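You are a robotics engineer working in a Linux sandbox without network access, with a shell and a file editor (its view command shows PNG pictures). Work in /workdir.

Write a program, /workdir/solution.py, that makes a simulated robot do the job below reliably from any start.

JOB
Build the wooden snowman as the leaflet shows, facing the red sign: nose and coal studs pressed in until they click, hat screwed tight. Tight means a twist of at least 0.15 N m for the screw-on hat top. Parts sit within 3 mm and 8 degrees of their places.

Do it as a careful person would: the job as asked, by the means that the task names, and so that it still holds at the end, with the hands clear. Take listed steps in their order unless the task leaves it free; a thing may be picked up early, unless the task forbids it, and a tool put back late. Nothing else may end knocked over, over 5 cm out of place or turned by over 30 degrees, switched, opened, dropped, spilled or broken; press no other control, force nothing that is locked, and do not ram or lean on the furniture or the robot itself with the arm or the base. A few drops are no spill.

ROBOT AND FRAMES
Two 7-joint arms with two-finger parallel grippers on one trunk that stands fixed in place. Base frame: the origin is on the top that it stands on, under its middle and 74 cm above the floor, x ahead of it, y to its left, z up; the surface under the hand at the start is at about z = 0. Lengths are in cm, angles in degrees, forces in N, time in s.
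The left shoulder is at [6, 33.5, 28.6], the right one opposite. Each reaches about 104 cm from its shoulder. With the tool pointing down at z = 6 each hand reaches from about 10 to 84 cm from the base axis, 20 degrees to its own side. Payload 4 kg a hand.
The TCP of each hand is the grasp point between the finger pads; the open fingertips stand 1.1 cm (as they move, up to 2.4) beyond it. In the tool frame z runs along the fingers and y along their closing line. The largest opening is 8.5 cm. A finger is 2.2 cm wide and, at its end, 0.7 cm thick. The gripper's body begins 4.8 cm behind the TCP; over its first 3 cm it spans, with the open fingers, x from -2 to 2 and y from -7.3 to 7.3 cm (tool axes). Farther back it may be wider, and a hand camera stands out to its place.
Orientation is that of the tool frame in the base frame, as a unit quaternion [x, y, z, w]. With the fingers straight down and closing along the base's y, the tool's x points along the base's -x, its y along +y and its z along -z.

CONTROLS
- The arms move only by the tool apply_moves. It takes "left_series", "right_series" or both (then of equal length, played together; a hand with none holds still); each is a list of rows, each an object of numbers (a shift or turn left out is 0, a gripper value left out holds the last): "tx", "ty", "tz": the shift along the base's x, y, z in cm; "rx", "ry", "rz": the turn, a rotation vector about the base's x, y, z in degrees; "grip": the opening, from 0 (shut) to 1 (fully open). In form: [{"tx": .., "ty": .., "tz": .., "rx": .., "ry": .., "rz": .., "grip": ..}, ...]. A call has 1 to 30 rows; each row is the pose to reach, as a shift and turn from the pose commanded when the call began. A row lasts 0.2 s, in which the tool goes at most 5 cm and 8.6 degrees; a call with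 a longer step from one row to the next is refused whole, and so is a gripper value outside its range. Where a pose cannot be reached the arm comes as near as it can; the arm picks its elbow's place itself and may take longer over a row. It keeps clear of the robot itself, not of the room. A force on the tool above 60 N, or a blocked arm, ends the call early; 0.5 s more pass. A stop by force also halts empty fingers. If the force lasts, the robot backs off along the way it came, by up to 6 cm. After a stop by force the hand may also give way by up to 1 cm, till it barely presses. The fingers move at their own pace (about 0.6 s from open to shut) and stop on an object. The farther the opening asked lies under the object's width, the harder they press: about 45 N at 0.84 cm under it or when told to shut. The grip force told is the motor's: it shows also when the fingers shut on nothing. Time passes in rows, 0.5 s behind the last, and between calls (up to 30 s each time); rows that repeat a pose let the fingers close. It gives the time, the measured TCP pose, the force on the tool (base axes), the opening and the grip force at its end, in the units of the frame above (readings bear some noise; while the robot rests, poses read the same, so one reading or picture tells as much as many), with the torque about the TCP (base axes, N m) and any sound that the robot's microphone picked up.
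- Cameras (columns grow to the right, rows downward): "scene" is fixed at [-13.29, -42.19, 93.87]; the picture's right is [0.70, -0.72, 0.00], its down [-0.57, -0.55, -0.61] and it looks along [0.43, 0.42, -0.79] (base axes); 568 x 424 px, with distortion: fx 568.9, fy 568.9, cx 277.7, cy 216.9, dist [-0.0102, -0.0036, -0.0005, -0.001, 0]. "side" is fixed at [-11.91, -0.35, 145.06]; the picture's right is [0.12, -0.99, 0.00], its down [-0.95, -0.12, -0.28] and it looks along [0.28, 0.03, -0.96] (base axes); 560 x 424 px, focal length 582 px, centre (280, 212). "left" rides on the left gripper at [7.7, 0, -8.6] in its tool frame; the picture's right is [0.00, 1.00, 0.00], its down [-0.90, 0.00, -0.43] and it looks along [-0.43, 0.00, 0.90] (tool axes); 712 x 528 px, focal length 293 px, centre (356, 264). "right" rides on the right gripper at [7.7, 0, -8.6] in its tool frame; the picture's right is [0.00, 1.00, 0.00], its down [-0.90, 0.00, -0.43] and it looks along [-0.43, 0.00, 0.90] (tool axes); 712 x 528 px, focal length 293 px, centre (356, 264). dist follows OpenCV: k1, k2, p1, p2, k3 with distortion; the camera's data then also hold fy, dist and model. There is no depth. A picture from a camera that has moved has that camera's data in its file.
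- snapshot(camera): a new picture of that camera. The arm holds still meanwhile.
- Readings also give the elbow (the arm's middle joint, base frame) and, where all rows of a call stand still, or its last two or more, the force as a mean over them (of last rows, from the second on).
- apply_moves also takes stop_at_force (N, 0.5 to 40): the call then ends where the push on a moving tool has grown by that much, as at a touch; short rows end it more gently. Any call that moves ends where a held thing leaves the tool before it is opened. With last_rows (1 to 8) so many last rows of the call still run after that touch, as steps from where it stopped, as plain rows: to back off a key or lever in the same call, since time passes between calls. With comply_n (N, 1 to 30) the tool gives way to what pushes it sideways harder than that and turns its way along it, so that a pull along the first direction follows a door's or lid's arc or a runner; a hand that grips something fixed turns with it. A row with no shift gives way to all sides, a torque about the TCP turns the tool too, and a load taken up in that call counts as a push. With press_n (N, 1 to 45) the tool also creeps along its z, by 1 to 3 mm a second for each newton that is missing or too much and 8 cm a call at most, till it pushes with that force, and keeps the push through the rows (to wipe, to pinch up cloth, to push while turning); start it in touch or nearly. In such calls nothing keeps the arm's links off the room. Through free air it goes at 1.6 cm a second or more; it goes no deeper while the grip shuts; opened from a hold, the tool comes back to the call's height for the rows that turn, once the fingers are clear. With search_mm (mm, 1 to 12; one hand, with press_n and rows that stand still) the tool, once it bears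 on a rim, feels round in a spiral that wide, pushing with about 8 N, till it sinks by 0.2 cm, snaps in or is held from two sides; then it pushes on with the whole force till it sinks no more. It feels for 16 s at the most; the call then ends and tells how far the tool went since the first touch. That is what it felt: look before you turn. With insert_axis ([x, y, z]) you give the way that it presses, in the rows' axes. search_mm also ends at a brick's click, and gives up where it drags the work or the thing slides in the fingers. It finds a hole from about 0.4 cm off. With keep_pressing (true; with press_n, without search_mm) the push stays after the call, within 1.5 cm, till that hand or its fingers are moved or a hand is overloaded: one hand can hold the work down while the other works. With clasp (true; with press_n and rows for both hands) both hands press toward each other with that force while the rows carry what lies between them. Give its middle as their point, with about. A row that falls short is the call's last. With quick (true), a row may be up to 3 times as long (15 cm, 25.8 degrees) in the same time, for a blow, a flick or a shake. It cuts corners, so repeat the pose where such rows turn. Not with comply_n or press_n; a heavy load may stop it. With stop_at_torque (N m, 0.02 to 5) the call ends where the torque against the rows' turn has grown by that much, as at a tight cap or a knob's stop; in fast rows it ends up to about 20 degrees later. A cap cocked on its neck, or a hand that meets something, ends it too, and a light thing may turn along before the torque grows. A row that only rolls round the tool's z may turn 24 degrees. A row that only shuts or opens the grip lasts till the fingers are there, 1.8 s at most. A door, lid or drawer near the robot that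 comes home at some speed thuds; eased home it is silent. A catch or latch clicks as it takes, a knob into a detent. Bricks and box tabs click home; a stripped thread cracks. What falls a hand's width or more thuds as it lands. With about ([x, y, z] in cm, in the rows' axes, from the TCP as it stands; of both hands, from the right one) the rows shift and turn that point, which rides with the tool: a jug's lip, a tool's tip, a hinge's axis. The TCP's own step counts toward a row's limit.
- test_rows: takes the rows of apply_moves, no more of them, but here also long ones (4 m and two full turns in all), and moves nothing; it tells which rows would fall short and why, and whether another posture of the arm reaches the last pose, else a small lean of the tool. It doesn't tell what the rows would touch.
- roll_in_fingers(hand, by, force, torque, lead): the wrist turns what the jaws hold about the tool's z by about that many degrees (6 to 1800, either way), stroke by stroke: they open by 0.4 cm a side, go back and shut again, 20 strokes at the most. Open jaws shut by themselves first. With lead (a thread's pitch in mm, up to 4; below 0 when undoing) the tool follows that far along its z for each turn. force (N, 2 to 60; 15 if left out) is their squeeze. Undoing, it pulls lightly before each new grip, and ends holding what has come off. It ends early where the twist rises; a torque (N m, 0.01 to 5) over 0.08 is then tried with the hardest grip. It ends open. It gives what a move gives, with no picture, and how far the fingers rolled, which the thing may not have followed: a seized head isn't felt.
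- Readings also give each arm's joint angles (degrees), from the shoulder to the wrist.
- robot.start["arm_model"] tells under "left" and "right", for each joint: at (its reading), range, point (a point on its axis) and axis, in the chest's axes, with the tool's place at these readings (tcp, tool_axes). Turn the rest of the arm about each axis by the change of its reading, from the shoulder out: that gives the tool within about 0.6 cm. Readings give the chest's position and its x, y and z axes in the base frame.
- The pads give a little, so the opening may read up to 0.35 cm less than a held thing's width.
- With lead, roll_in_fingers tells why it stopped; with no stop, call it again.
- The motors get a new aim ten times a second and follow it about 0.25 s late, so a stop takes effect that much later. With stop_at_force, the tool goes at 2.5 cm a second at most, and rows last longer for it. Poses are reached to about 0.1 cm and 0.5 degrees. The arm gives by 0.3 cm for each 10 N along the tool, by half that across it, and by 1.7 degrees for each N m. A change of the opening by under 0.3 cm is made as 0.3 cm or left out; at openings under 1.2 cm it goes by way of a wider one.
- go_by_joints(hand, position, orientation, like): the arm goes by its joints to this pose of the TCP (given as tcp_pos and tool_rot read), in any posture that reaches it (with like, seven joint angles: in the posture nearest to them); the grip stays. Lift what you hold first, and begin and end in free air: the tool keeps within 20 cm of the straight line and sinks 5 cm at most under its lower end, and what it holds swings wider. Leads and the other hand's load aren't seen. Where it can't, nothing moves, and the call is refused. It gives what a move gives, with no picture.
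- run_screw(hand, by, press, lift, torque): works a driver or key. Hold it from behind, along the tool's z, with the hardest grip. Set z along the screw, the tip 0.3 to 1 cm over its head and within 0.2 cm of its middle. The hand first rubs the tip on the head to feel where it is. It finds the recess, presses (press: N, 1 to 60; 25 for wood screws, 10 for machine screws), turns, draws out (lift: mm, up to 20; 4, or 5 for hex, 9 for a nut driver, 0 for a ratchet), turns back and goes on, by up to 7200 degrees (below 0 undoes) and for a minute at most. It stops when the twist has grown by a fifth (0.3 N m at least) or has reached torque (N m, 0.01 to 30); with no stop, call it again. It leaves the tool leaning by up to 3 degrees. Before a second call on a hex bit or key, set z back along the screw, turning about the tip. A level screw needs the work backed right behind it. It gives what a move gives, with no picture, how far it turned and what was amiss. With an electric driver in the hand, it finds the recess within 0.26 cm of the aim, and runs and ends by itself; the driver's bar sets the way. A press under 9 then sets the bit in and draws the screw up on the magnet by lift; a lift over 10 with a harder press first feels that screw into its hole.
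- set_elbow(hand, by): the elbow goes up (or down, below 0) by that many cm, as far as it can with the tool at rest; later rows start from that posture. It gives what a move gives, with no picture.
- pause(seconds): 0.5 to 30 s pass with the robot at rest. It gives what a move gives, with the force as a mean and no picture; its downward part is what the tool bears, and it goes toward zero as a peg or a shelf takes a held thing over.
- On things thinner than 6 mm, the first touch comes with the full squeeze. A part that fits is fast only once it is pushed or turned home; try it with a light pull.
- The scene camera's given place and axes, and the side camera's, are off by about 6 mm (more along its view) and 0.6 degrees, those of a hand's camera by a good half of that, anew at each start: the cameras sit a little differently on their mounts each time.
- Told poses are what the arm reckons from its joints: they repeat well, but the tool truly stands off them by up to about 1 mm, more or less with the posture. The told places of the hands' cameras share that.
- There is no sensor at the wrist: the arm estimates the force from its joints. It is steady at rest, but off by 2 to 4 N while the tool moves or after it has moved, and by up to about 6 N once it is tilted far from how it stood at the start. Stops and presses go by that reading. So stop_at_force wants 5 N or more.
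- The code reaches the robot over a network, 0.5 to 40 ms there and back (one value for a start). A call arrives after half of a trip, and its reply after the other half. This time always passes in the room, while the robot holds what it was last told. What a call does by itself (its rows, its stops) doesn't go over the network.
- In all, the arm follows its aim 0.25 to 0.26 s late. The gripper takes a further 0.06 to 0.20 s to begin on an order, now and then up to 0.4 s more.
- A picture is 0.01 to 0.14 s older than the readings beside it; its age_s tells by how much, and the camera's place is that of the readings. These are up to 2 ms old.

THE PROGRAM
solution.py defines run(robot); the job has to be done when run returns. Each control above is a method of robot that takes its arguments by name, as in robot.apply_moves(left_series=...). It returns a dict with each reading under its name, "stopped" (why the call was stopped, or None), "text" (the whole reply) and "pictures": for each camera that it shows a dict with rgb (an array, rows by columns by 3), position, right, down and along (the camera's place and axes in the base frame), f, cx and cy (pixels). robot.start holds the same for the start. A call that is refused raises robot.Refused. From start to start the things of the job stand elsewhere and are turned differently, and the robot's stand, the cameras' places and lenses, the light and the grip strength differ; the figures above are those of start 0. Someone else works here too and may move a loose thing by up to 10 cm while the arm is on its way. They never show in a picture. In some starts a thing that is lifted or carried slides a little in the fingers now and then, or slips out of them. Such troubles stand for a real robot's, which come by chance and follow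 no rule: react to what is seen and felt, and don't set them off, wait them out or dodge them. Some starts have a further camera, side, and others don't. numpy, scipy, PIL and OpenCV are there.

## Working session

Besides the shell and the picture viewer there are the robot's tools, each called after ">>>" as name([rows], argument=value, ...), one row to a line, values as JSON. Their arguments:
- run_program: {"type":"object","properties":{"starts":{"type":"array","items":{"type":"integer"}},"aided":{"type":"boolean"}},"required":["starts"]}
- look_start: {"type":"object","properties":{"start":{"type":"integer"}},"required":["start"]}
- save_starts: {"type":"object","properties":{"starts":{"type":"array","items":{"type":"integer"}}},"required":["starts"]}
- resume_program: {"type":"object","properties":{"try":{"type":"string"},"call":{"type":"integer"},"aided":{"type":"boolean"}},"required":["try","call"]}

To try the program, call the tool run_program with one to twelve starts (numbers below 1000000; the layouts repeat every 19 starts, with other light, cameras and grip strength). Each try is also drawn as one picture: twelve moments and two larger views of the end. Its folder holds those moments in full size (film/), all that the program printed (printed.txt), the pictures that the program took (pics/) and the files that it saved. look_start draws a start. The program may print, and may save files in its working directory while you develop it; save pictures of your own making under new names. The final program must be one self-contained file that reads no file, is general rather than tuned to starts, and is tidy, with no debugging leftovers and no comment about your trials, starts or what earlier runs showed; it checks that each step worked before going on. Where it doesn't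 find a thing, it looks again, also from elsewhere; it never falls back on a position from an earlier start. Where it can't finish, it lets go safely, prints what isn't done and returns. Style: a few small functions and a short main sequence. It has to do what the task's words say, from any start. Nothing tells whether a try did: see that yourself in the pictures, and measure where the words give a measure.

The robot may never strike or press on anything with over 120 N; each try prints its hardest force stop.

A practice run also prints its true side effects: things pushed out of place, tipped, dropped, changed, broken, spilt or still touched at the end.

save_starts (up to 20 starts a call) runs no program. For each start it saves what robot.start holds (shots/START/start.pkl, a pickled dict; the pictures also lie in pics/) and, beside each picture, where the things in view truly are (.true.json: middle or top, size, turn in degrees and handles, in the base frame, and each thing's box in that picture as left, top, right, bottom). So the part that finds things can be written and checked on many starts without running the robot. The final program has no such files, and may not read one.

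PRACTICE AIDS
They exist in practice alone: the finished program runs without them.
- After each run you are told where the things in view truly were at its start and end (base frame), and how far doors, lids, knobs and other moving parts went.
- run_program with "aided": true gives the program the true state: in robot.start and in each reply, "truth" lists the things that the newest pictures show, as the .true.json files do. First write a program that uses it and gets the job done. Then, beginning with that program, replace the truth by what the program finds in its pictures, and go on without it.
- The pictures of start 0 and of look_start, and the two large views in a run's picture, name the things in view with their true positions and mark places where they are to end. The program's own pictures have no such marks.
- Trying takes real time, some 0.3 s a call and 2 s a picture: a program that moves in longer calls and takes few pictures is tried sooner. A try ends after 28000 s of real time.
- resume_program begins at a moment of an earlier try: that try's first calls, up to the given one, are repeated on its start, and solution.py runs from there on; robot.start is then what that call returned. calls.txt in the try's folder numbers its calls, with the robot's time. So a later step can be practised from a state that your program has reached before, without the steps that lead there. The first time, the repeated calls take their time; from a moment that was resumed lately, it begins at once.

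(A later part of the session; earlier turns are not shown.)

View /workdir/dev/sideA.png

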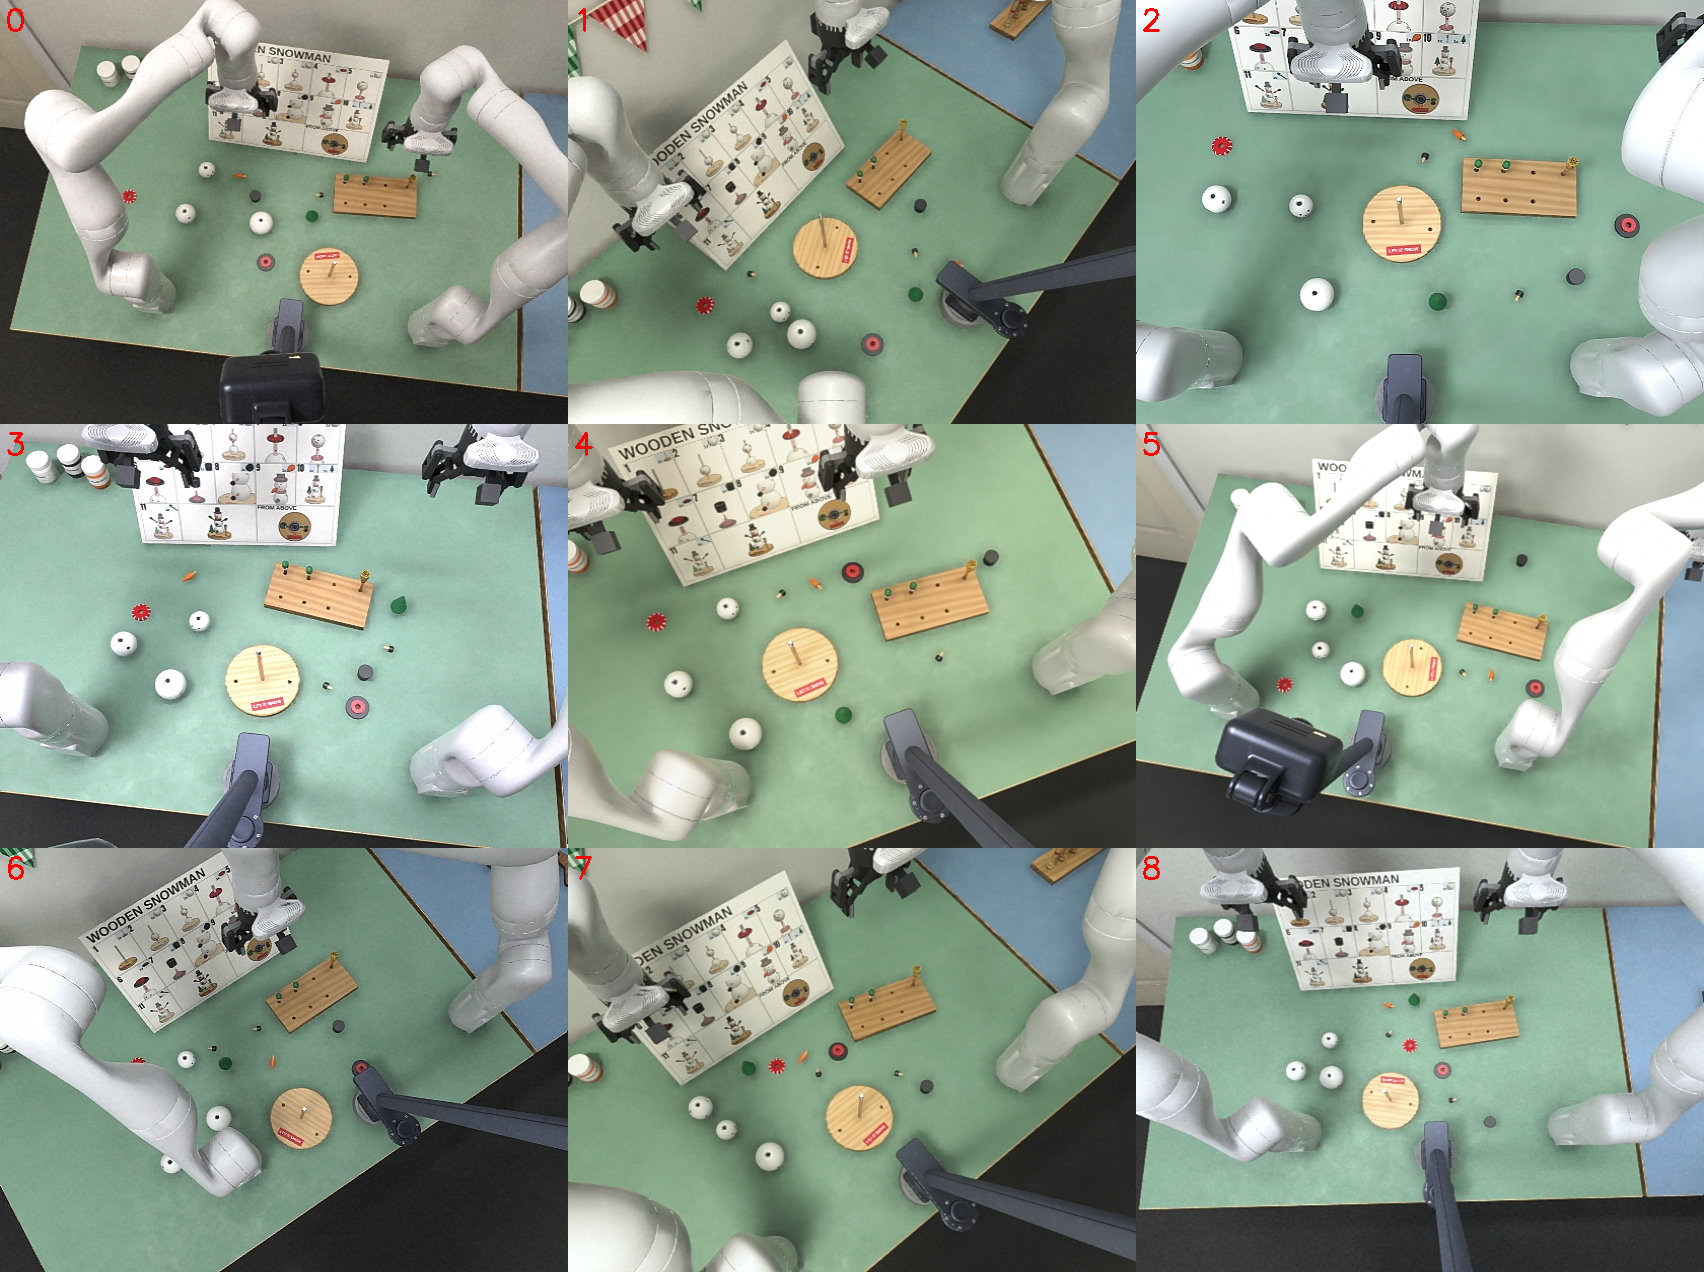

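View /workdir/dev/sceneB.png

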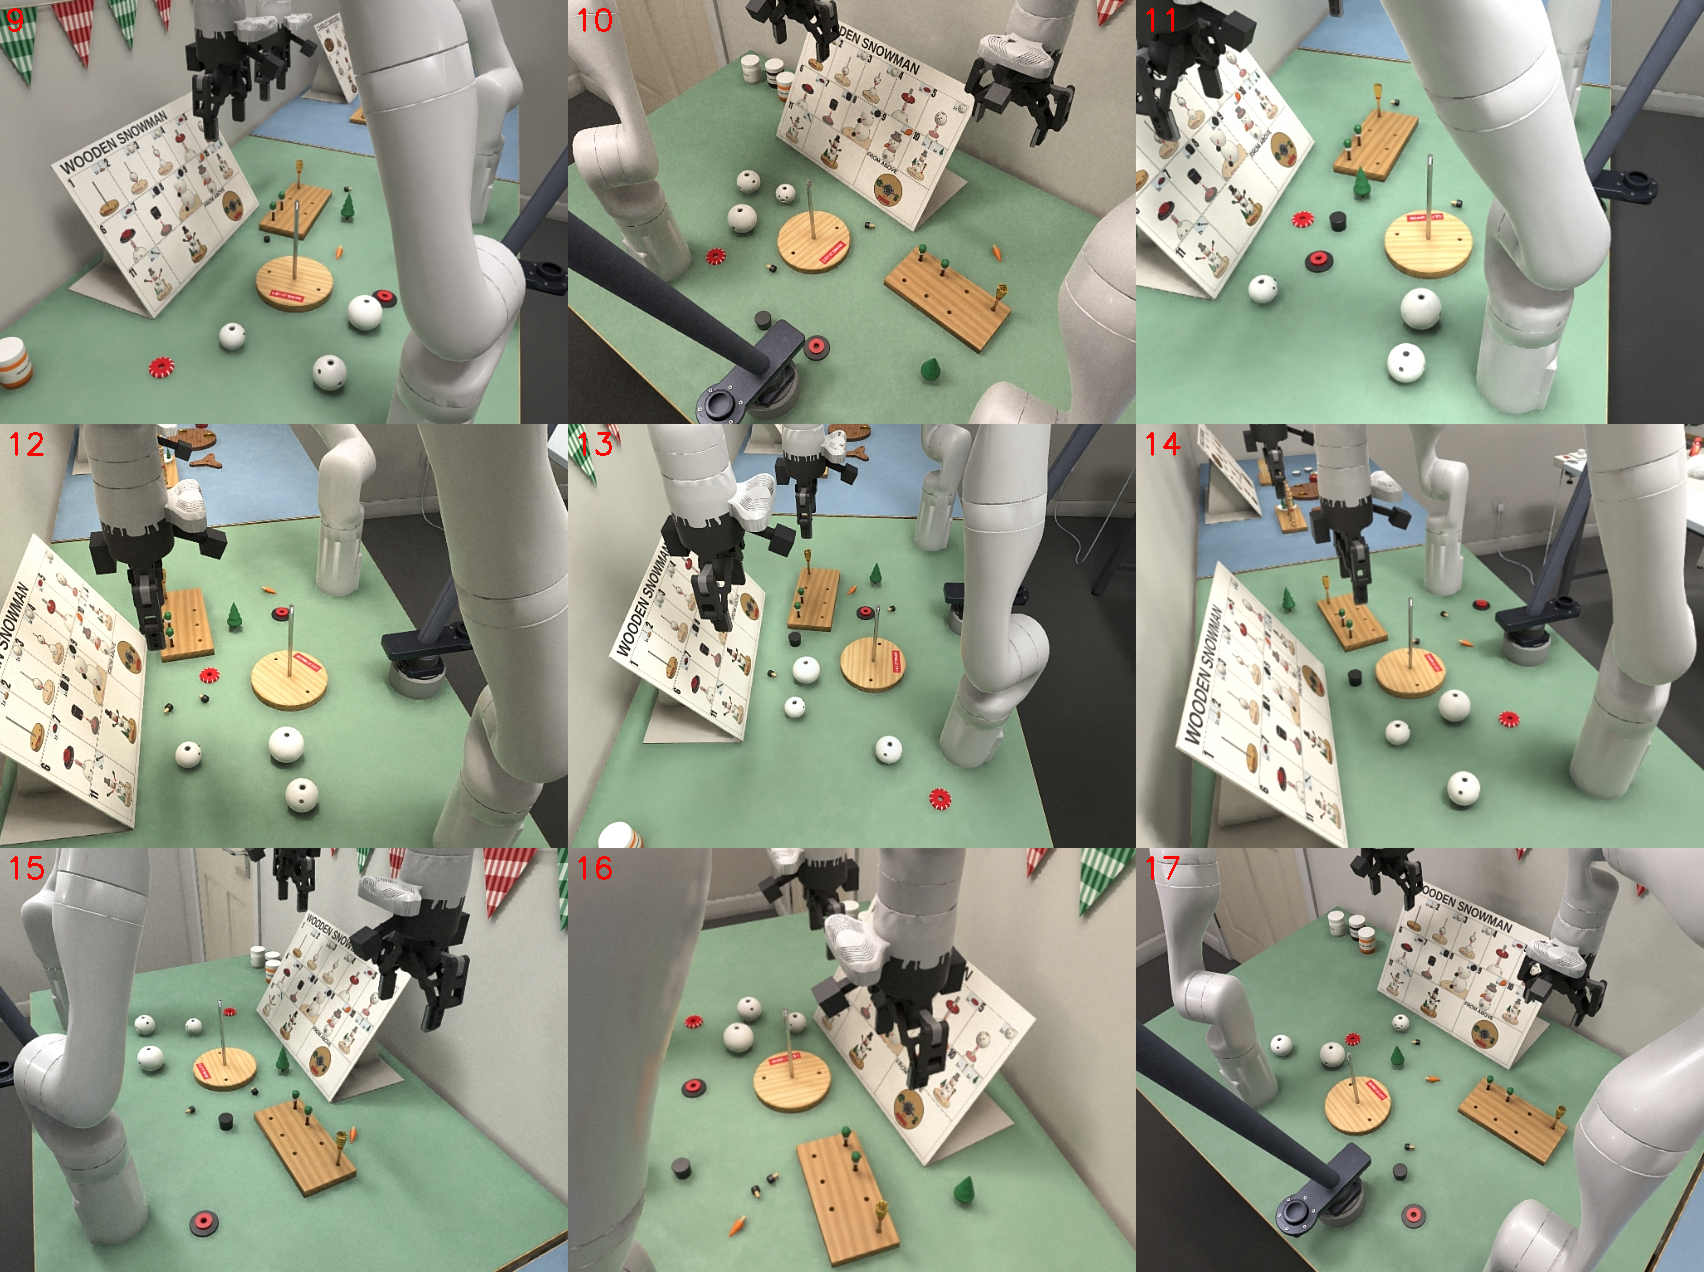

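```bash
cd /workdir; cat > dev/base.py <<'E'
import numpy as np, pickle, json
from scipy.spatial.transform import Rotation as Rot
def unit(v):
    v=np.asarray(v,float); return v/np.linalg.norm(v)
def rv(axis,deg): return Rot.from_rotvec(unit(axis)*np.radians(deg)).as_matrix()
DOWN=np.diag([-1.,1,-1])
def down(yaw): return rv([0,0,1],yaw)@DOWN
CAM=np.array([7.7,0,-8.6])
class Arm:
    def __init__(s,robot,hand):
        s.robot=robot; s.hand=hand; s.r=robot.start
        s.sync()
    def sync(s):
        s.p=np.array(s.r[s.hand+'_tcp_pos']); s.R=Rot.from_quat(s.r[s.hand+'_tool_rot']).as_matrix()
    def go(s,p=None,R=None,grip=None,step=4.5,astep=8,**kw):
        p=s.p if p is None else np.array(p,float); R=s.R if R is None else R
        d=p-s.p; w=Rot.from_matrix(R@s.R.T).as_rotvec(degrees=True)
        n=max(1,int(np.ceil(max(np.linalg.norm(d)/step,np.linalg.norm(w)/astep))))
        rows=[]
        for i in range(1,n+1):
            a=d*i/n; b=w*i/n
            r=dict(tx=a[0],ty=a[1],tz=a[2],rx=b[0],ry=b[1],rz=b[2])
            r={k:float(v) for k,v in r.items()}
            if grip is not None: r['grip']=grip
            rows.append(r)
        s.r=s.robot.apply_moves(**{s.hand+'_series':rows},**kw)
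        s.p=p; s.R=R
        print('go',s.hand,np.round(p,2),'->',s.r[s.hand+'_tcp_pos'],s.r['stopped'])
        return s.r
    def snap(s):
        return s.robot.snapshot(camera=s.hand)['pictures'][s.hand]
E
cat dev/base.py > solution.py; cat >> solution.py <<'E'
def run(robot):
    L=Arm(robot,'left'); Rr=Arm(robot,'right')
    Rr.go([35,-40,30])
    R=rv([0,1,0],-55)@DOWN
    n=unit([-0.89,0,0.45]); up=unit([0.45,0,0.89]); c=np.array([54.7,5.5,13.3])
    L.go([38,10,33])
    r=L.go([38,10,33],R)
    print(r['text']); print(r.keys()); print(r['pictures'].keys())
    for u in (8,0,-6):
        for y in (13,0,-13):
            cam=c+up*u+np.array([0,y,0])+n*15
            L.go(cam-R@CAM,R)
            L.snap()
    print(robot.snapshot(camera='left')['text'])
    print(robot.test_rows(left_series=[dict(tx=0,ty=0,tz=5)]))
E
```

```text
(no output)
```

>>> run_program(starts=[0], aided=true)

```text
start 0: the program ran to its end; ended at 21 s after 23 calls; force stops 0; side effects: none; picture: runs/002_start0/film.png
truly, at the start (base frame, cm): snowman stand middle [15.4, -8.4, 9.3], turned 102.0 degrees; big snowball middle [26.8, 9.9, 2.7], turned -97.0 degrees; middle snowball middle [27.1, 29.1, 2.3], turned -137.0 degrees; snowman head middle [39.7, 25.8, 1.9], turned -46.0 degrees; knitted scarf ring middle [30.4, 44.7, 0.5], turned -5.0 degrees; top hat brim middle [17.3, 7.6, 0.6], turned -154.0 degrees; twig arm middle [40.3, -9.9, 3.5], turned 2.0 degrees; twig arm middle [40.5, -14.9, 3.5], turned 2.0 degrees; little fir tree middle [30.2, -2.5, 3.6], turned 39.0 degrees; toy broom middle [41.0, -25.9, 4.8], turned -88.0 degrees; screw-on hat top middle [34.0, 12.4, 1.2], turned -43.0 degrees; carrot nose middle [39.4, 17.3, 0.6], turned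 86.0 degrees; coal stud middle [36.6, -3.9, 0.7], turned 93.0 degrees; coal stud middle [45.8, -32.2, 0.7], turned -94.0 degrees; peg board middle [37.9, -18.0, 0.9], turned -88.0 degrees; snowman leaflet middle [57.5, 5.5, 13.3], turned -92.0 degrees
truly, at the end (base frame, cm): snowman stand middle [15.4, -8.4, 9.3], turned 102.0 degrees; big snowball middle [26.8, 9.9, 2.7], turned -97.0 degrees; middle snowball middle [27.1, 29.1, 2.3], turned -137.0 degrees; snowman head middle [39.7, 25.8, 1.9], turned -46.0 degrees; knitted scarf ring middle [30.4, 44.7, 0.5], turned -5.0 degrees; top hat brim middle [17.3, 7.6, 0.6], turned -154.0 degrees; twig arm middle [40.3, -9.9, 3.5], turned 2.0 degrees; twig arm middle [40.5, -14.9, 3.5], turned 2.0 degrees; little fir tree middle [30.2, -2.5, 3.6], turned 39.0 degrees; toy broom middle [41.0, -25.9, 4.8], turned -88.0 degrees; screw-on hat top middle [34.0, 12.4, 1.2], turned -43.0 degrees; carrot nose middle [39.4, 17.3, 0.6], turned 86.0 degrees; coal stud middle [36.6, -3.9, 0.7], turned 93.0 degrees; coal stud middle [45.8, -32.2, 0.7], turned -94.0 degrees; snowman leaflet middle [57.5, 5.5, 13.3], turned -92.0 degrees; peg board middle [37.9, -18.0, 0.9], turned -88.0 degrees
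52.78  5.5  21.44] -> [52.81, 5.54, 21.47] None
go left [52.78 -7.5  21.44] -> [52.75, -7.44, 21.41] None
go left [50.07 18.5  16.09] -> [50.11, 18.45, 16.14] None
go left [50.07  5.5  16.09] -> [50.05, 5.59, 16.14] None
go left [50.07 -7.5  16.09] -> [50.05, -7.44, 16.1] None
taken
{'stopped': None, 'text': 'every row is in reach', 'every row is in reach': '', 'truth': [{'name': 'snowman stand', 'centre': [15.4, -8.4, 9.3], 'size': [14.2, 14.2, 18.6], 'yaw': 102.0, 'tilt': 0, 'foot_top_z': [0.0, 18.6]}, {'name': 'big snowball', 'centre': [26.8, 9.9, 2.7], 'size': [5.7, 5.4, 5.7], 'yaw': -97.0, 'tilt': 90, 'foot_top_z': [0.0, 5.4]}, {'name': 'middle snowball', 'centre': [27.1, 29.1, 2.3], 'size': [5.0, 4.5, 4.9], 'yaw': -137.0, 'tilt': 90, 'foot_top_z': [0.0, 4.5]}, {'name': 'snowman head', 'centre': [39.7, 25.8, 1.9], 'size': [4.2, 3.7, 4.1], 'yaw': -46.0, 'tilt': 90, 'foot_top_z': [0.0, 3.7]}, {'name': 'knitted scarf ring', 'centre': [30.4, 44.7, 0.5], 'size': [3.7, 3.7, 0.9], 'yaw': -5.0, 'tilt': 0, 'foot_top_z': [0.0, 0.9]}, {'name': 'top hat brim', 'centre': [17.3, 7.6, 0.6], 'size': [4.5, 4.5, 1.1], 'yaw': -154.0, 'tilt': 0, 'foot_top_z': [0.0, 1.1]}, {'name': 'twig arm', 'centre': [40.3, -9.9, 3.5], 'size': [1.4, 1.4, 6.1], 'yaw': 2.0, 'tilt': 0, 'foot_top_z': [0.4, 6.5]}, {'name': 'twig arm', 'centre': [40.5, -14.9, 3.5], 'size': [1.4, 1.4, 6.1], 'yaw': 2.0, 'tilt': 0, 'foot_top_z': [0.4, 6.5]}, {'name': 'little fir tree', 'centre': [30.2, -2.5, 3.6], 'size': [3.1, 3.1, 7.1], 'yaw': 39.0, 'tilt': 0, 'foot_top_z': [0.0, 7.1]}, {'name': 'toy broom', 'centre': [41.0, -25.9, 4.8], 'size': [1.6, 1.6, 8.8], 'yaw': -88.0, 'tilt': 0, 'foot_top_z': [0.4, 9.2]}, {'name': 'screw-on hat top', 'centre': [34.0, 12.4, 1.2], 'size': [2.8, 2.8, 2.4], 'yaw': -43.0, 'tilt': 0, 'foot_top_z':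 [0.0, 2.4]}, {'name': 'carrot nose', 'centre': [39.4, 17.3, 0.6], 'size': [1.3, 1.3, 3.7], 'yaw': 86.0, 'tilt': 104, 'foot_top_z': [-0.5, 1.7]}, {'name': 'coal stud', 'centre': [36.6, -3.9, 0.7], 'size': [1.4, 1.4, 2.0], 'yaw': 93.0, 'tilt': 90, 'foot_top_z': [0.0, 1.4]}, {'name': 'coal stud', 'centre': [45.8, -32.2, 0.7], 'size': [1.4, 1.4, 2.0], 'yaw': -94.0, 'tilt': 90, 'foot_top_z': [0.0, 1.4]}, {'name': 'snowman leaflet', 'centre': [57.5, 5.5, 13.3], 'size': [42.0, 19.3, 26.5], 'yaw': -92.0, 'tilt': 0, 'foot_top_z': [0.0, 26.5]}, {'name': 'peg board', 'centre': [37.9, -18.0, 0.9], 'size': [21.0, 10.4, 1.8], 'yaw': -88.0, 'tilt': 0, 'foot_top_z': [0.0, 1.8]}], 'pictures': {}}
```

```bash
cd /workdir; R=runs/002_start0; ls $R $R/pics $R/film; cat $R/calls.txt | head; cut -c1-300 $R/printed.txt | head -50
```

```text
runs/002_start0:
calls.txt
film
film.png
pics
printed.txt
solution.py

runs/002_start0/film:
00_0s.png
01_0s.png
02_7s.png
03_7s.png
04_7s.png
05_12s.png
06_12s.png
07_17s.png
08_17s.png
09_17s.png
10_21s.png
11_21s.png

runs/002_start0/pics:
000_left.json
000_left.png
000_right.json
000_right.png
000_scene.json
000_scene.png
000_side.json
000_side.png
006_left.json
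006_left.png
008_left.json
008_left.png
010_left.json
010_left.png
013_left.json
013_left.png
015_left.json
015_left.png
017_left.json
017_left.png
020_left.json
020_left.png
022_left.json
022_left.png
024_left.json
024_left.png
025_left.json
025_left.png
1 1.6 s apply_moves
2 2.7 s apply_moves
3 4.9 s apply_moves
4 6.6 s apply_moves
5 6.7 s snapshot
6 7.8 s apply_moves
7 7.8 s snapshot
8 9.0 s apply_moves
9 9.0 s snapshot
10 11.7 s apply_moves
go right [ 35. -40.  30.] -> [34.98, -40.02, 30.04] None
go left [38. 10. 33.] -> [37.98, 10.0, 33.04] None
go left [38. 10. 33.] -> [38.0, 10.03, 33.02] None
t: 4.9
left_tcp_pos: [38.0, 10.03, 33.02]
left_tool_rot: [-0.001, 0.887, 0.002, 0.462]
left_contact_force: [2.0, 1.0, -1.2]
left_torque: [-0.05, -0.17, 0.07]
left_gripper_width: 8.52
left_gripper_force: 0.1
left_joint angles: [19.5, 1.4, -54.0, 128.3, 70.1, 58.0, 62.0]
left_elbow: [6.8, 33.61, 70.7]
right_tcp_pos: [34.99, -40.01, 30.04]
right_tool_rot: [0.0, 1.0, 0.0, 0.0]
right_contact_force: [1.5, 0.6, 0.8]
right_torque: [-0.05, 0.23, -0.13]
right_gripper_width: 8.52
right_gripper_force: 0.1
right_joint angles: [-85.3, 27.1, -99.9, 106.5, 27.2, 79.7, 159.0]
right_elbow: [6.18, -51.69, 66.3]
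left joints allow a turn about the tool's z of: [110.0, -230.0]
chest position: [-0.02, -0.01, 28.57]
chest axes: [[1.0, 0.0, 0.0], [0.0, 1.0, 0.0], [0.0, 0.0, 1.0]]
dict_keys(['stopped', 'text', 't', 'left_tcp_pos', 'left_tool_rot', 'left_contact_force', 'left_torque', 'left_gripper_width', 'left_gripper_force', 'left_joint angles', 'left_elbow', 'right_tcp_pos', 'right_tool_rot', 'right_contact_force', 'right_torque', 'right_gripper_width', 'right_gripper_forc
dict_keys([])
go left [56.38 18.5  28.58] -> [56.41, 18.48, 28.54] None
go left [56.38  5.5  28.58] -> [56.41, 5.42, 28.6] None
go left [56.38 -7.5  28.58] -> [56.36, -7.56, 28.52] None
go left [52.78 18.5  21.44] -> [52.85, 18.44, 21.42] None
go left [52.78  5.5  21.44] -> [52.81, 5.54, 21.47] None
go left [52.78 -7.5  21.44] -> [52.75, -7.44, 21.41] None
go left [50.07 18.5  16.09] -> [50.11, 18.45, 16.14] None
go left [50.07  5.5  16.09] -> [50.05, 5.59, 16.14] None
go left [50.07 -7.5  16.09] -> [50.05, -7.44, 16.1] None
taken
{'stopped': None, 'text': 'every row is in reach', 'every row is in reach': '', 'truth': [{'name': 'snowman stand', 'centre': [15.4, -8.4, 9.3], 'size': [14.2, 14.2, 18.6], 'yaw': 102.0, 'tilt': 0, 'foot_top_z': [0.0, 18.6]}, {'name': 'big snowball', 'centre': [26.8, 9.9, 2.7], 'size': [5.7, 5.4, 5.
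```

```bash
cd /workdir; python3 -c "
import cv2,numpy as np
R='runs/002_start0/pics/'
def f(n): return cv2.imread(R+'%03d_left.png'%n)[::-1,::-1]
cv2.imwrite('dev/leaf1.png',np.vstack([np.hstack([f(6),f(10)]),np.hstack([f(13),f(17)])]))
cv2.imwrite('dev/leaf2.png',np.vstack([np.hstack([f(8),f(15)]),np.hstack([f(20),f(24)])]))
"
```

```text
(no output)
```

View /workdir/dev/leaf1.png

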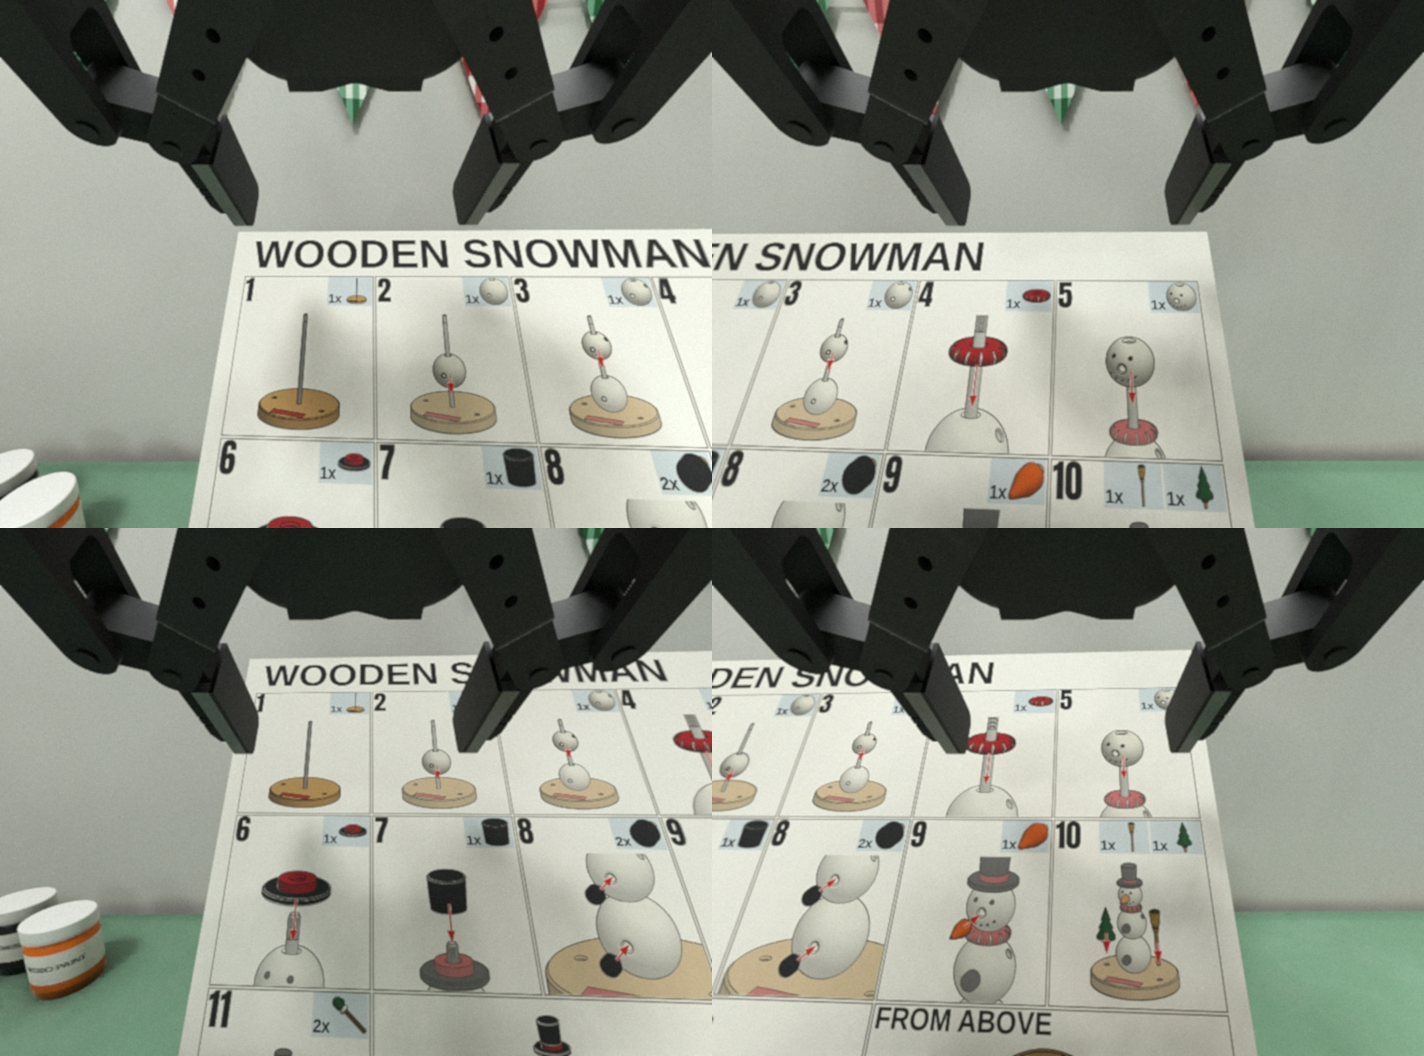

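```bash
cd /workdir; cat dev/base.py > solution.py; cat >> solution.py <<'E'
def run(robot):
    L=Arm(robot,'left'); Rr=Arm(robot,'right')
    Rr.go([35,-40,30])
    R=rv([0,1,0],-72)@DOWN
    L.go([38,10,33])
    r=L.go([38,10,33],R)
    for y in (19,7,-7):
        L.go([42,y,22],R)
        L.go([46,y,19],R)
        L.snap()
    L.go([40,-7,25],R)
    L.go([40,7,33],R)
    # camera above the fingers
    R2=rv([0,1,0],-35)@DOWN
    Rr.go([25,-10,35])
    for p in ([15.4+4,-8.4,24],):
        Rr.go(p); Rr.snap()
    for p in ([35,-3,9],[41,-18,15]):
        Rr.go([p[0],p[1],25]);Rr.go(p); Rr.snap(); Rr.go([p[0],p[1],25])
    Rr.go([35,-40,30])
    L.go([35,10,30],DOWN)
    for p in ([29,9.9,10],[29,29.1,10],[41,25.8,9],[32,44,6],[19,7.6,6],[40,17,5]):
        L.go([p[0],p[1],15]);L.go(p); L.snap(); L.go([p[0],p[1],15])
E
```

```text
(no output)
```

>>> run_program(starts=[0])

```text
start 0: the program ran to its end; ended at 54 s after 51 calls; force stops 0; side effects: none; picture: runs/003_start0/film.png
truly, at the start (base frame, cm): snowman stand middle [15.4, -8.4, 9.3], turned 102.0 degrees; big snowball middle [26.8, 9.9, 2.7], turned -97.0 degrees; middle snowball middle [27.1, 29.1, 2.3], turned -137.0 degrees; snowman head middle [39.7, 25.8, 1.9], turned -46.0 degrees; knitted scarf ring middle [30.4, 44.7, 0.5], turned -5.0 degrees; top hat brim middle [17.3, 7.6, 0.6], turned -154.0 degrees; twig arm middle [40.3, -9.9, 3.5], turned 2.0 degrees; twig arm middle [40.5, -14.9, 3.5], turned 2.0 degrees; little fir tree middle [30.2, -2.5, 3.6], turned 39.0 degrees; toy broom middle [41.0, -25.9, 4.8], turned -88.0 degrees; screw-on hat top middle [34.0, 12.4, 1.2], turned -43.0 degrees; carrot nose middle [39.4, 17.3, 0.6], turned 86.0 degrees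; coal stud middle [36.6, -3.9, 0.7], turned 93.0 degrees; coal stud middle [45.8, -32.2, 0.7], turned -94.0 degrees; peg board middle [37.9, -18.0, 0.9], turned -88.0 degrees; snowman leaflet middle [57.5, 5.5, 13.3], turned -92.0 degrees
truly, at the end (base frame, cm): snowman stand middle [15.4, -8.4, 9.3], turned 102.0 degrees; big snowball middle [26.8, 9.9, 2.7], turned -97.0 degrees; middle snowball middle [27.1, 29.1, 2.3], turned -137.0 degrees; snowman head middle [39.7, 25.8, 1.9], turned -46.0 degrees; knitted scarf ring middle [30.4, 44.7, 0.5], turned -5.0 degrees; top hat brim middle [17.3, 7.6, 0.6], turned -154.0 degrees; twig arm middle [40.3, -9.9, 3.5], turned 2.0 degrees; twig arm middle [40.5, -14.9, 3.5], turned 2.0 degrees; little fir tree middle [30.2, -2.5, 3.6], turned 39.0 degrees; toy broom middle [41.0, -25.9, 4.8], turned -88.0 degrees; screw-on hat top middle [34.0, 12.4, 1.2], turned -43.0 degrees; carrot nose middle [39.4, 17.3, 0.6], turned 86.0 degrees; coal stud middle [36.6, -3.9, 0.7], turned 93.0 degrees; coal stud middle [45.8, -32.2, 0.7], turned -94.0 degrees; snowman leaflet middle [57.5, 5.5, 13.3], turned -92.0 degrees; peg board middle [37.9, -18.0, 0.9], turned -88.0 degrees
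go right [ 35. -40.  30.] -> [34.91, -40.0, 30.06] None
go left [38. 10. 33.] -> [37.98, 10.0, 33.01] None
go left [38. 10. 33.] -> [38.01, 9.92, 32.99] None
go left [42. 19. 22.] -> [39.15, 12.48, 29.9] None
go left [46. 19. 19.] -> [43.2, 12.45, 26.9] None
go left [42.  7. 22.] -> [39.11, 0.48, 29.93] None
go left [46.  7. 19.] -> [43.17, 0.5, 26.9] None
go left [42. -7. 22.] -> [39.08, -13.45, 29.92] None
go left [46. -7. 19.] -> [43.11, -13.51, 26.85] None
go left [40. -7. 25.] -> [37.19, -13.47, 32.99] None
go left [40.  7. 33.] -> [37.13, 0.54, 40.92] None
go right [ 25. -10.  35.] -> [25.01, -10.11, 34.98] None
go right [19.4 -8.4 24. ] -> [19.45, -8.39, 24.02] None
go right [35. -3. 25.] -> [22.96, -7.21, 24.25] None
go right [35. -3.  9.] -> [22.99, -7.14, 23.74] None
go right [35. -3. 25.] -> [22.94, -7.4, 29.3] None
go right [ 41. -18.  25.] -> [28.97, -22.24, 29.47] None
go right [ 41. -18.  15.] -> [28.96, -22.23, 19.48] None
go right [ 41. -18.  25.] -> [28.97, -22.24, 29.49] None
go right [ 35. -40.  30.] -> [22.96, -44.2, 34.48] None
go left [35. 10. 30.] -> [32.16, 3.46, 38.0] None
go left [29.   9.9 15. ] -> [26.13, 3.43, 22.91] None
go left [29.   9.9 10. ] -> [26.11, 3.41, 17.93] None
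go left [29.   9.9 15. ] -> [26.12, 3.42, 22.89] None
go left [29.  29.1 15. ] -> [26.07, 22.59, 22.9] None
go left [29.  29.1 10. ] -> [26.14, 22.59, 17.92] None
go left [29.  29.1 15. ] -> [26.11, 22.63, 22.93] None
go left [41.  25.8 15. ] -> [38.21, 19.31, 22.84] None
go left [41.  25.8  9. ] -> [38.09, 19.27, 16.98] None
go left [41.  25.8 15. ] -> [38.12, 19.34, 22.95] None
go left [32. 44. 15.] -> [29.13, 37.56, 22.96] None
go left [32. 44.  6.] -> [29.12, 37.52, 13.97] None
go left [32. 44. 15.] -> [29.11, 37.51, 22.99] None
go left [19.   7.6 15. ] -> [16.09, 1.16, 22.87] None
go left [19.   7.6  6. ] -> [16.16, 1.15, 13.94] None
go left [19.   7.6 15. ] -> [16.14, 1.11, 22.95] None
go left [40. 17. 15.] -> [37.17, 10.56, 22.94] None
go left [40. 17.  5.] -> [37.16, 10.54, 12.94] None
go left [40. 17. 15.] -> [37.12, 10.53, 22.92] None
```

```bash
cd /workdir; ls runs/003_start0/pics | grep png | tr '\n' ' '; cat > dev/mont.py <<'E'
import cv2,numpy as np,sys,os
out=sys.argv[1]; cols=int(sys.argv[2]); sc=float(sys.argv[3]); ims=[]
for f in sys.argv[4:]:
    im=cv2.imread(f)
    if not ims: H,W=im.shape[:2]
    im=cv2.resize(im,(int(W*sc),int(H*sc)),interpolation=cv2.INTER_AREA if sc<1 else cv2.INTER_CUBIC)
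    cv2.putText(im,os.path.basename(f)[:-4],(5,18),0,.6,(0,255,255),2); ims.append(im)
while len(ims)%cols: ims.append(ims[0]*0)
cv2.imwrite(out,np.vstack([np.hstack(ims[i:i+cols]) for i in range(0,len(ims),cols)]))
E
python3 dev/mont.py dev/m.png 3 0.8 $(ls runs/003_start0/pics/*.png | grep -v 000_)
```

```text
000_left.png 000_right.png 000_scene.png 000_side.png 007_left.png 010_left.png 014_left.png 020_right.png 023_right.png 028_right.png 035_left.png 040_left.png 044_left.png 049_left.png 054_left.png 058_left.png 
```

View /workdir/dev/m.png

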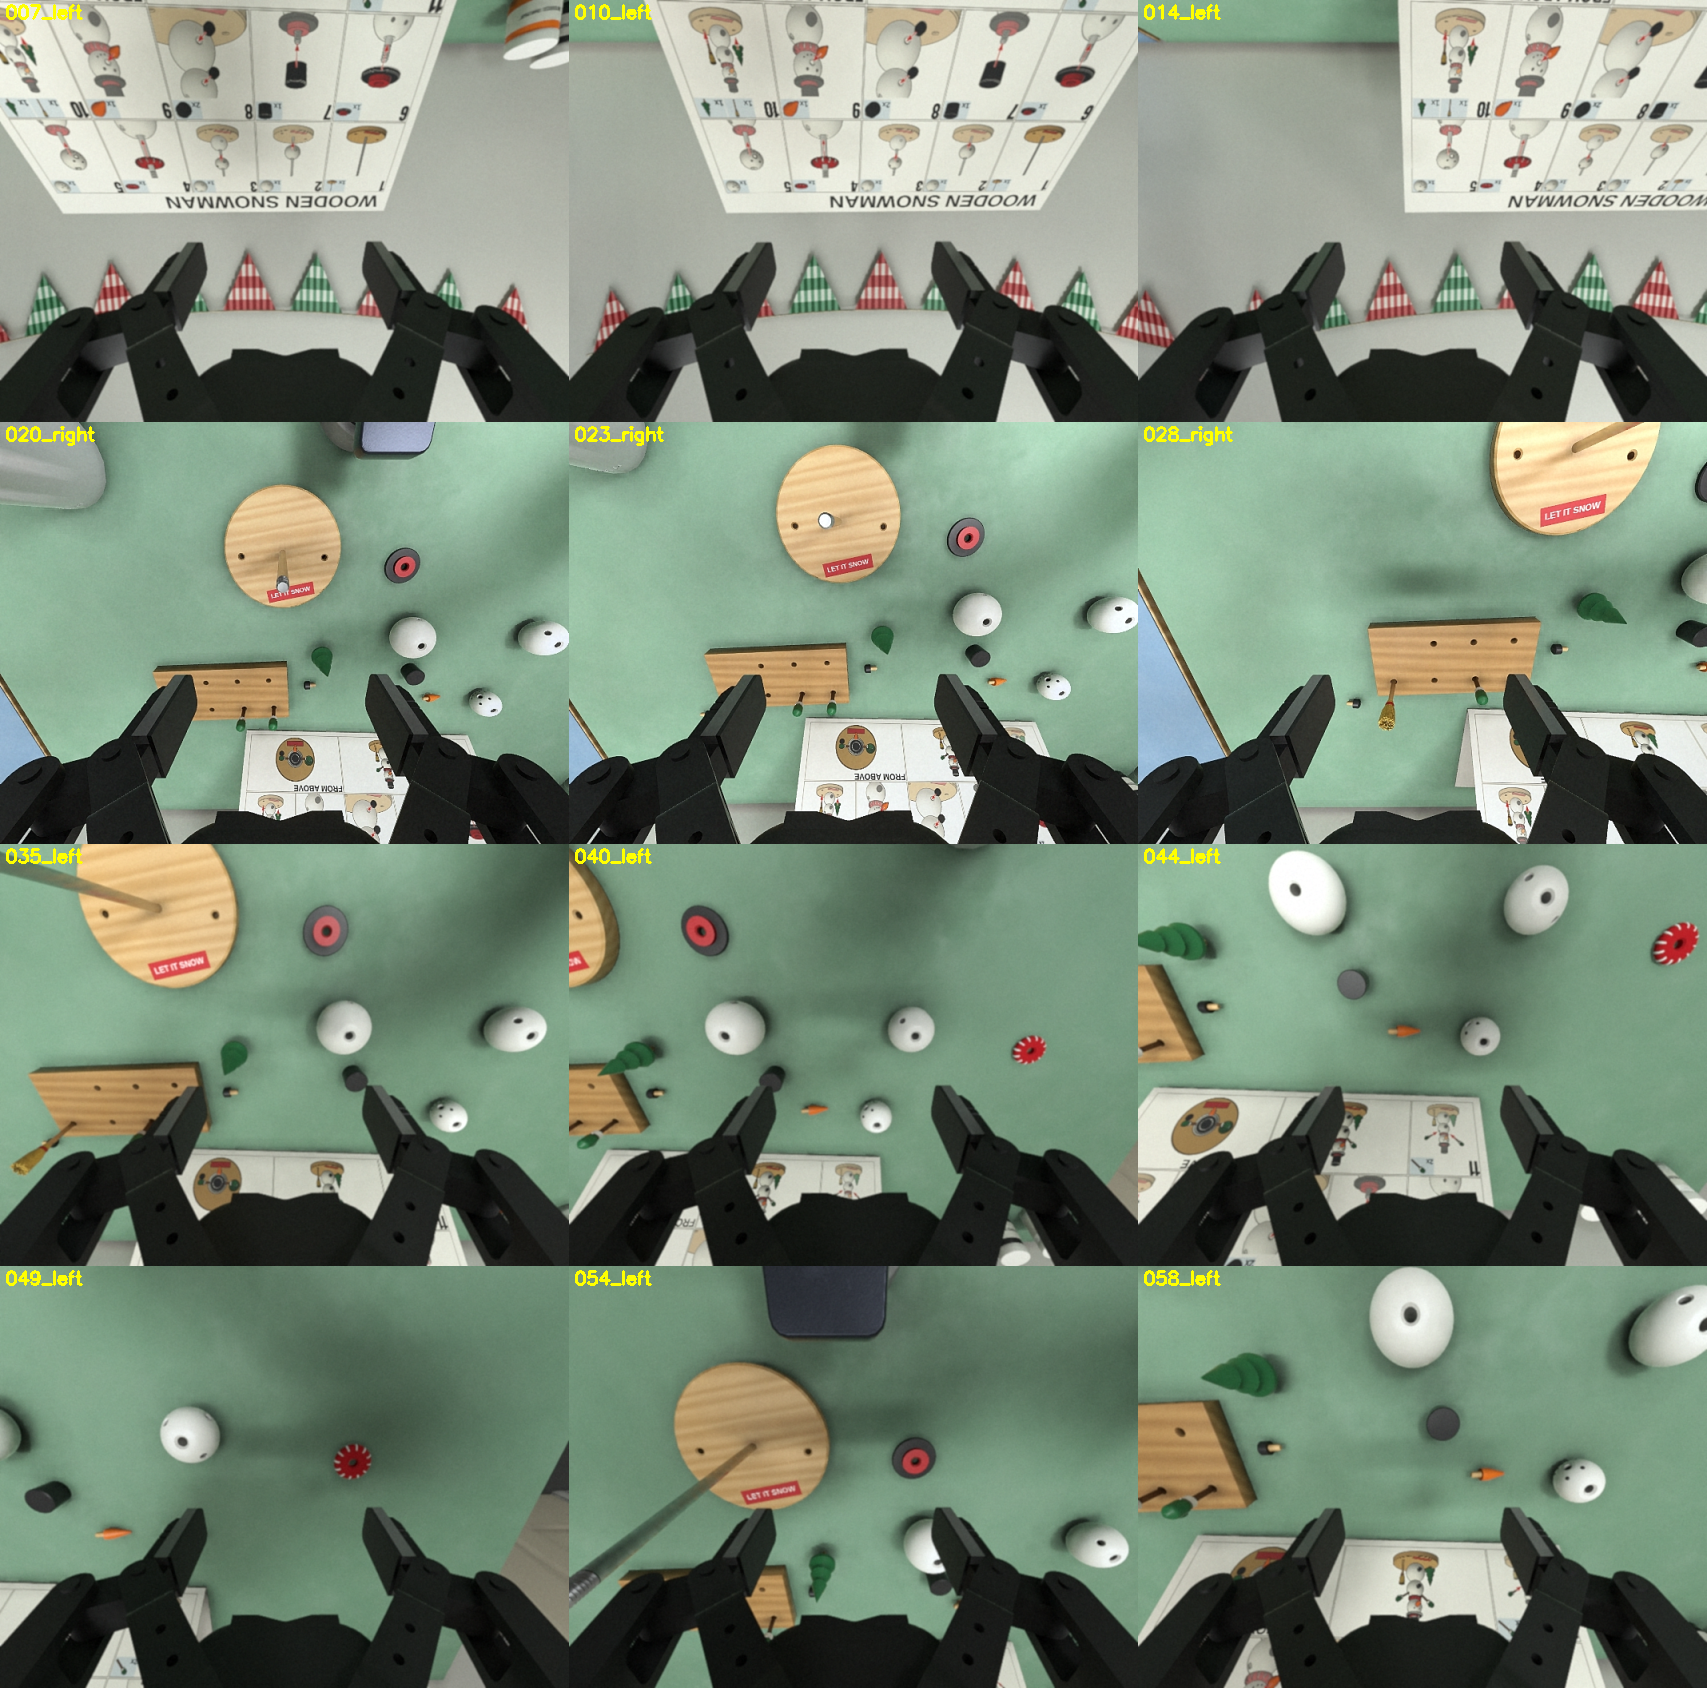

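```bash
cd /workdir; cat > dev/base.py <<'E'
import numpy as np, pickle, json, time
from scipy.spatial.transform import Rotation as Rot
np.set_printoptions(precision=2,suppress=True,linewidth=200)
def unit(v):
    v=np.asarray(v,float); return v/np.linalg.norm(v)
def rv(axis,deg): return Rot.from_rotvec(unit(axis)*np.radians(deg)).as_matrix()
X,Y,Z=np.eye(3)
DOWN=np.diag([-1.,1,-1])
def hv(a): return np.array([np.cos(np.radians(a)),np.sin(np.radians(a)),0])
def down(yaw,tilt=0):
    "yaw 0: camera on the -x side; tilt>0: fingers lean toward yaw (camera below), tilt<0 camera above"
    return rv(Z,yaw)@rv(Y,-tilt)@DOWN
CAM=np.array([7.7,0,-8.6])
class Kin:
    def __init__(s,start,hand):
        m=start['arm_model'][hand]; c=np.array(start['chest position'])
        s.at=np.radians(m['at']); s.rng=np.radians(m['range']); s.pt=np.array(m['point'])+c
        s.ax=np.array([unit(a) for a in m['axis']]); s.tcp=np.array(m['tcp'])+c; s.R0=np.array(m['tool_axes']).T
        s.K=np.array([np.cross(np.eye(3),a) for a in s.ax]); s.K2=s.K@s.K
    def fk(s,q):
        R=np.eye(3); t=np.zeros(3); P=np.empty((7,3)); A=np.empty((7,3))
        d=q-s.at; Rs=np.eye(3)+np.sin(d)[:,None,None]*s.K+(1-np.cos(d))[:,None,None]*s.K2
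        for i in range(7):
            P[i]=R@s.pt[i]+t; A[i]=R@s.ax[i]; R=R@Rs[i]; t=P[i]-R@s.pt[i]
        return R@s.tcp+t,R@s.R0,P,A
    def ik(s,p,R,q,n=60):
        q=q.copy()
        for i in range(n):
            p1,R1,P,A=s.fk(q)
            e=np.r_[(p-p1)/30,Rot.from_matrix(R@R1.T).as_rotvec()]
            if np.linalg.norm(e)<1e-3: return q
            J=np.vstack([np.cross(A,p1-P).T/30,A.T])
            dq=J.T@np.linalg.solve(J@J.T+1e-3*np.eye(6),e)
            q=np.clip(q+dq*min(1,.5/np.abs(dq).max()),s.rng[:,0]+.05,s.rng[:,1]-.05)
        return None
class Arm:
    def __init__(s,robot,hand):
        s.robot=robot; s.hand=hand; s.r=robot.start
        s.sync(); s.log=[]
    def sync(s):
        s.p=np.array(s.r[s.hand+'_tcp_pos']); s.R=Rot.from_quat(s.r[s.hand+'_tool_rot']).as_matrix()
    def g(s,k): return np.array(s.r[s.hand+'_'+k])
    def report(s,what):
        r=s.r
        ex={k:v for k,v in r.items() if not k.startswith(('left_','right_','chest','left joints','right joints')) and k not in('text','truth','pictures','t','stopped')}
        print(what,s.hand,np.round(s.p,2),'->',s.g('tcp_pos'),'F',s.g('contact_force'),'T',s.g('torque'),'w',s.g('gripper_width'),s.g('gripper_force'),'q',s.g('joint angles').round().astype(int),r['stopped'] or '',ex or '')
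    def go(s,p=None,R=None,grip=None,step=4.5,astep=8,hold=0,**kw):
        p=s.p if p is None else np.array(p,float); R=s.R if R is None else R
        d=p-s.p; w=Rot.from_matrix(R@s.R.T).as_rotvec(degrees=True)
        n=max(1,int(np.ceil(max(np.linalg.norm(d)/step,np.linalg.norm(w)/astep))))
        if n+hold>30:
            s.go(s.p+d/2,Rot.from_rotvec(w/2,degrees=True).as_matrix()@s.R,grip,step,astep,**kw)
            if s.r['stopped']: return s.r
            return s.go(p,R,grip,step,astep,hold,**kw)
        rows=[]
        for i in range(1,n+1):
            a=d*i/n; b=w*i/n
            r=dict(tx=a[0],ty=a[1],tz=a[2],rx=b[0],ry=b[1],rz=b[2])
            r={k:float(v) for k,v in r.items()}
            if grip is not None: r['grip']=float(grip)
            rows.append(r)
        rows+=[rows[-1]]*hold
        s.r=s.robot.apply_moves(**{s.hand+'_series':rows},**kw)
        s.p=p; s.R=R
        s.report('go')
        if s.r['stopped'] or np.linalg.norm(s.g('tcp_pos')-p)>1 or 'press_n' in kw: s.sync()
        return s.r
    def by(s,d,**kw): return s.go(s.p+d,**kw)
    def grip(s,w,**kw): return s.go(grip=np.clip(w/8.5,0,1),**kw)
    def joints(s,p,R,like=None):
        kw={} if like is None else dict(like=[float(v) for v in like])
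        try: s.r=s.robot.go_by_joints(hand=s.hand,position=[float(v) for v in p],orientation=[float(v) for v in Rot.from_matrix(R).as_quat()],**kw)
        except s.robot.Refused as e:
            print('refused',e); return None
        s.p=np.array(p,float); s.R=R; s.report('joints'); return s.r
    def snap(s,cam=None):
        r=s.robot.snapshot(camera=cam or s.hand); s.truth=r.get('truth')
        return r['pictures'][cam or s.hand]
def truth(r,name):
    return [t for t in r['truth'] if name in t['name']]
E
cat dev/base.py > solution.py; cat >> solution.py <<'E'
def run(robot):
    L=Arm(robot,'left'); Rr=Arm(robot,'right')
    Rr.go([35,-40,30])
    R=down(0,45)
    L.go([40,10,30]); L.go([42,10,30],R)
    for y in (19,7,-7):
        L.go([48,y,17],R)
        L.go([50,y,14],R)
        L.snap()
        L.go([48,y,17],R)
    L.go([42,10,33],R)
    L.go([38,22,32],DOWN)
    L.go([38,25,32],down(-90,60))
    Rr.go([38,-2,25],DOWN)
    for w in (8.5,5.7,3,0):
        Rr.grip(w); L.snap()
    Rr.go(R=down(90))
    for w in (8.5,5.7,3,0):
        Rr.grip(w); L.snap(); Rr.snap()
    Rr.go([38,-2,12]); L.snap()
    Rr.go([38,-2,12],DOWN); L.snap()
    Rr.go([38,-2,12],down(-90)); L.snap()
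    Rr.go([38,-2,25],down(-90)); L.snap()
E
```

```text
(no output)
```

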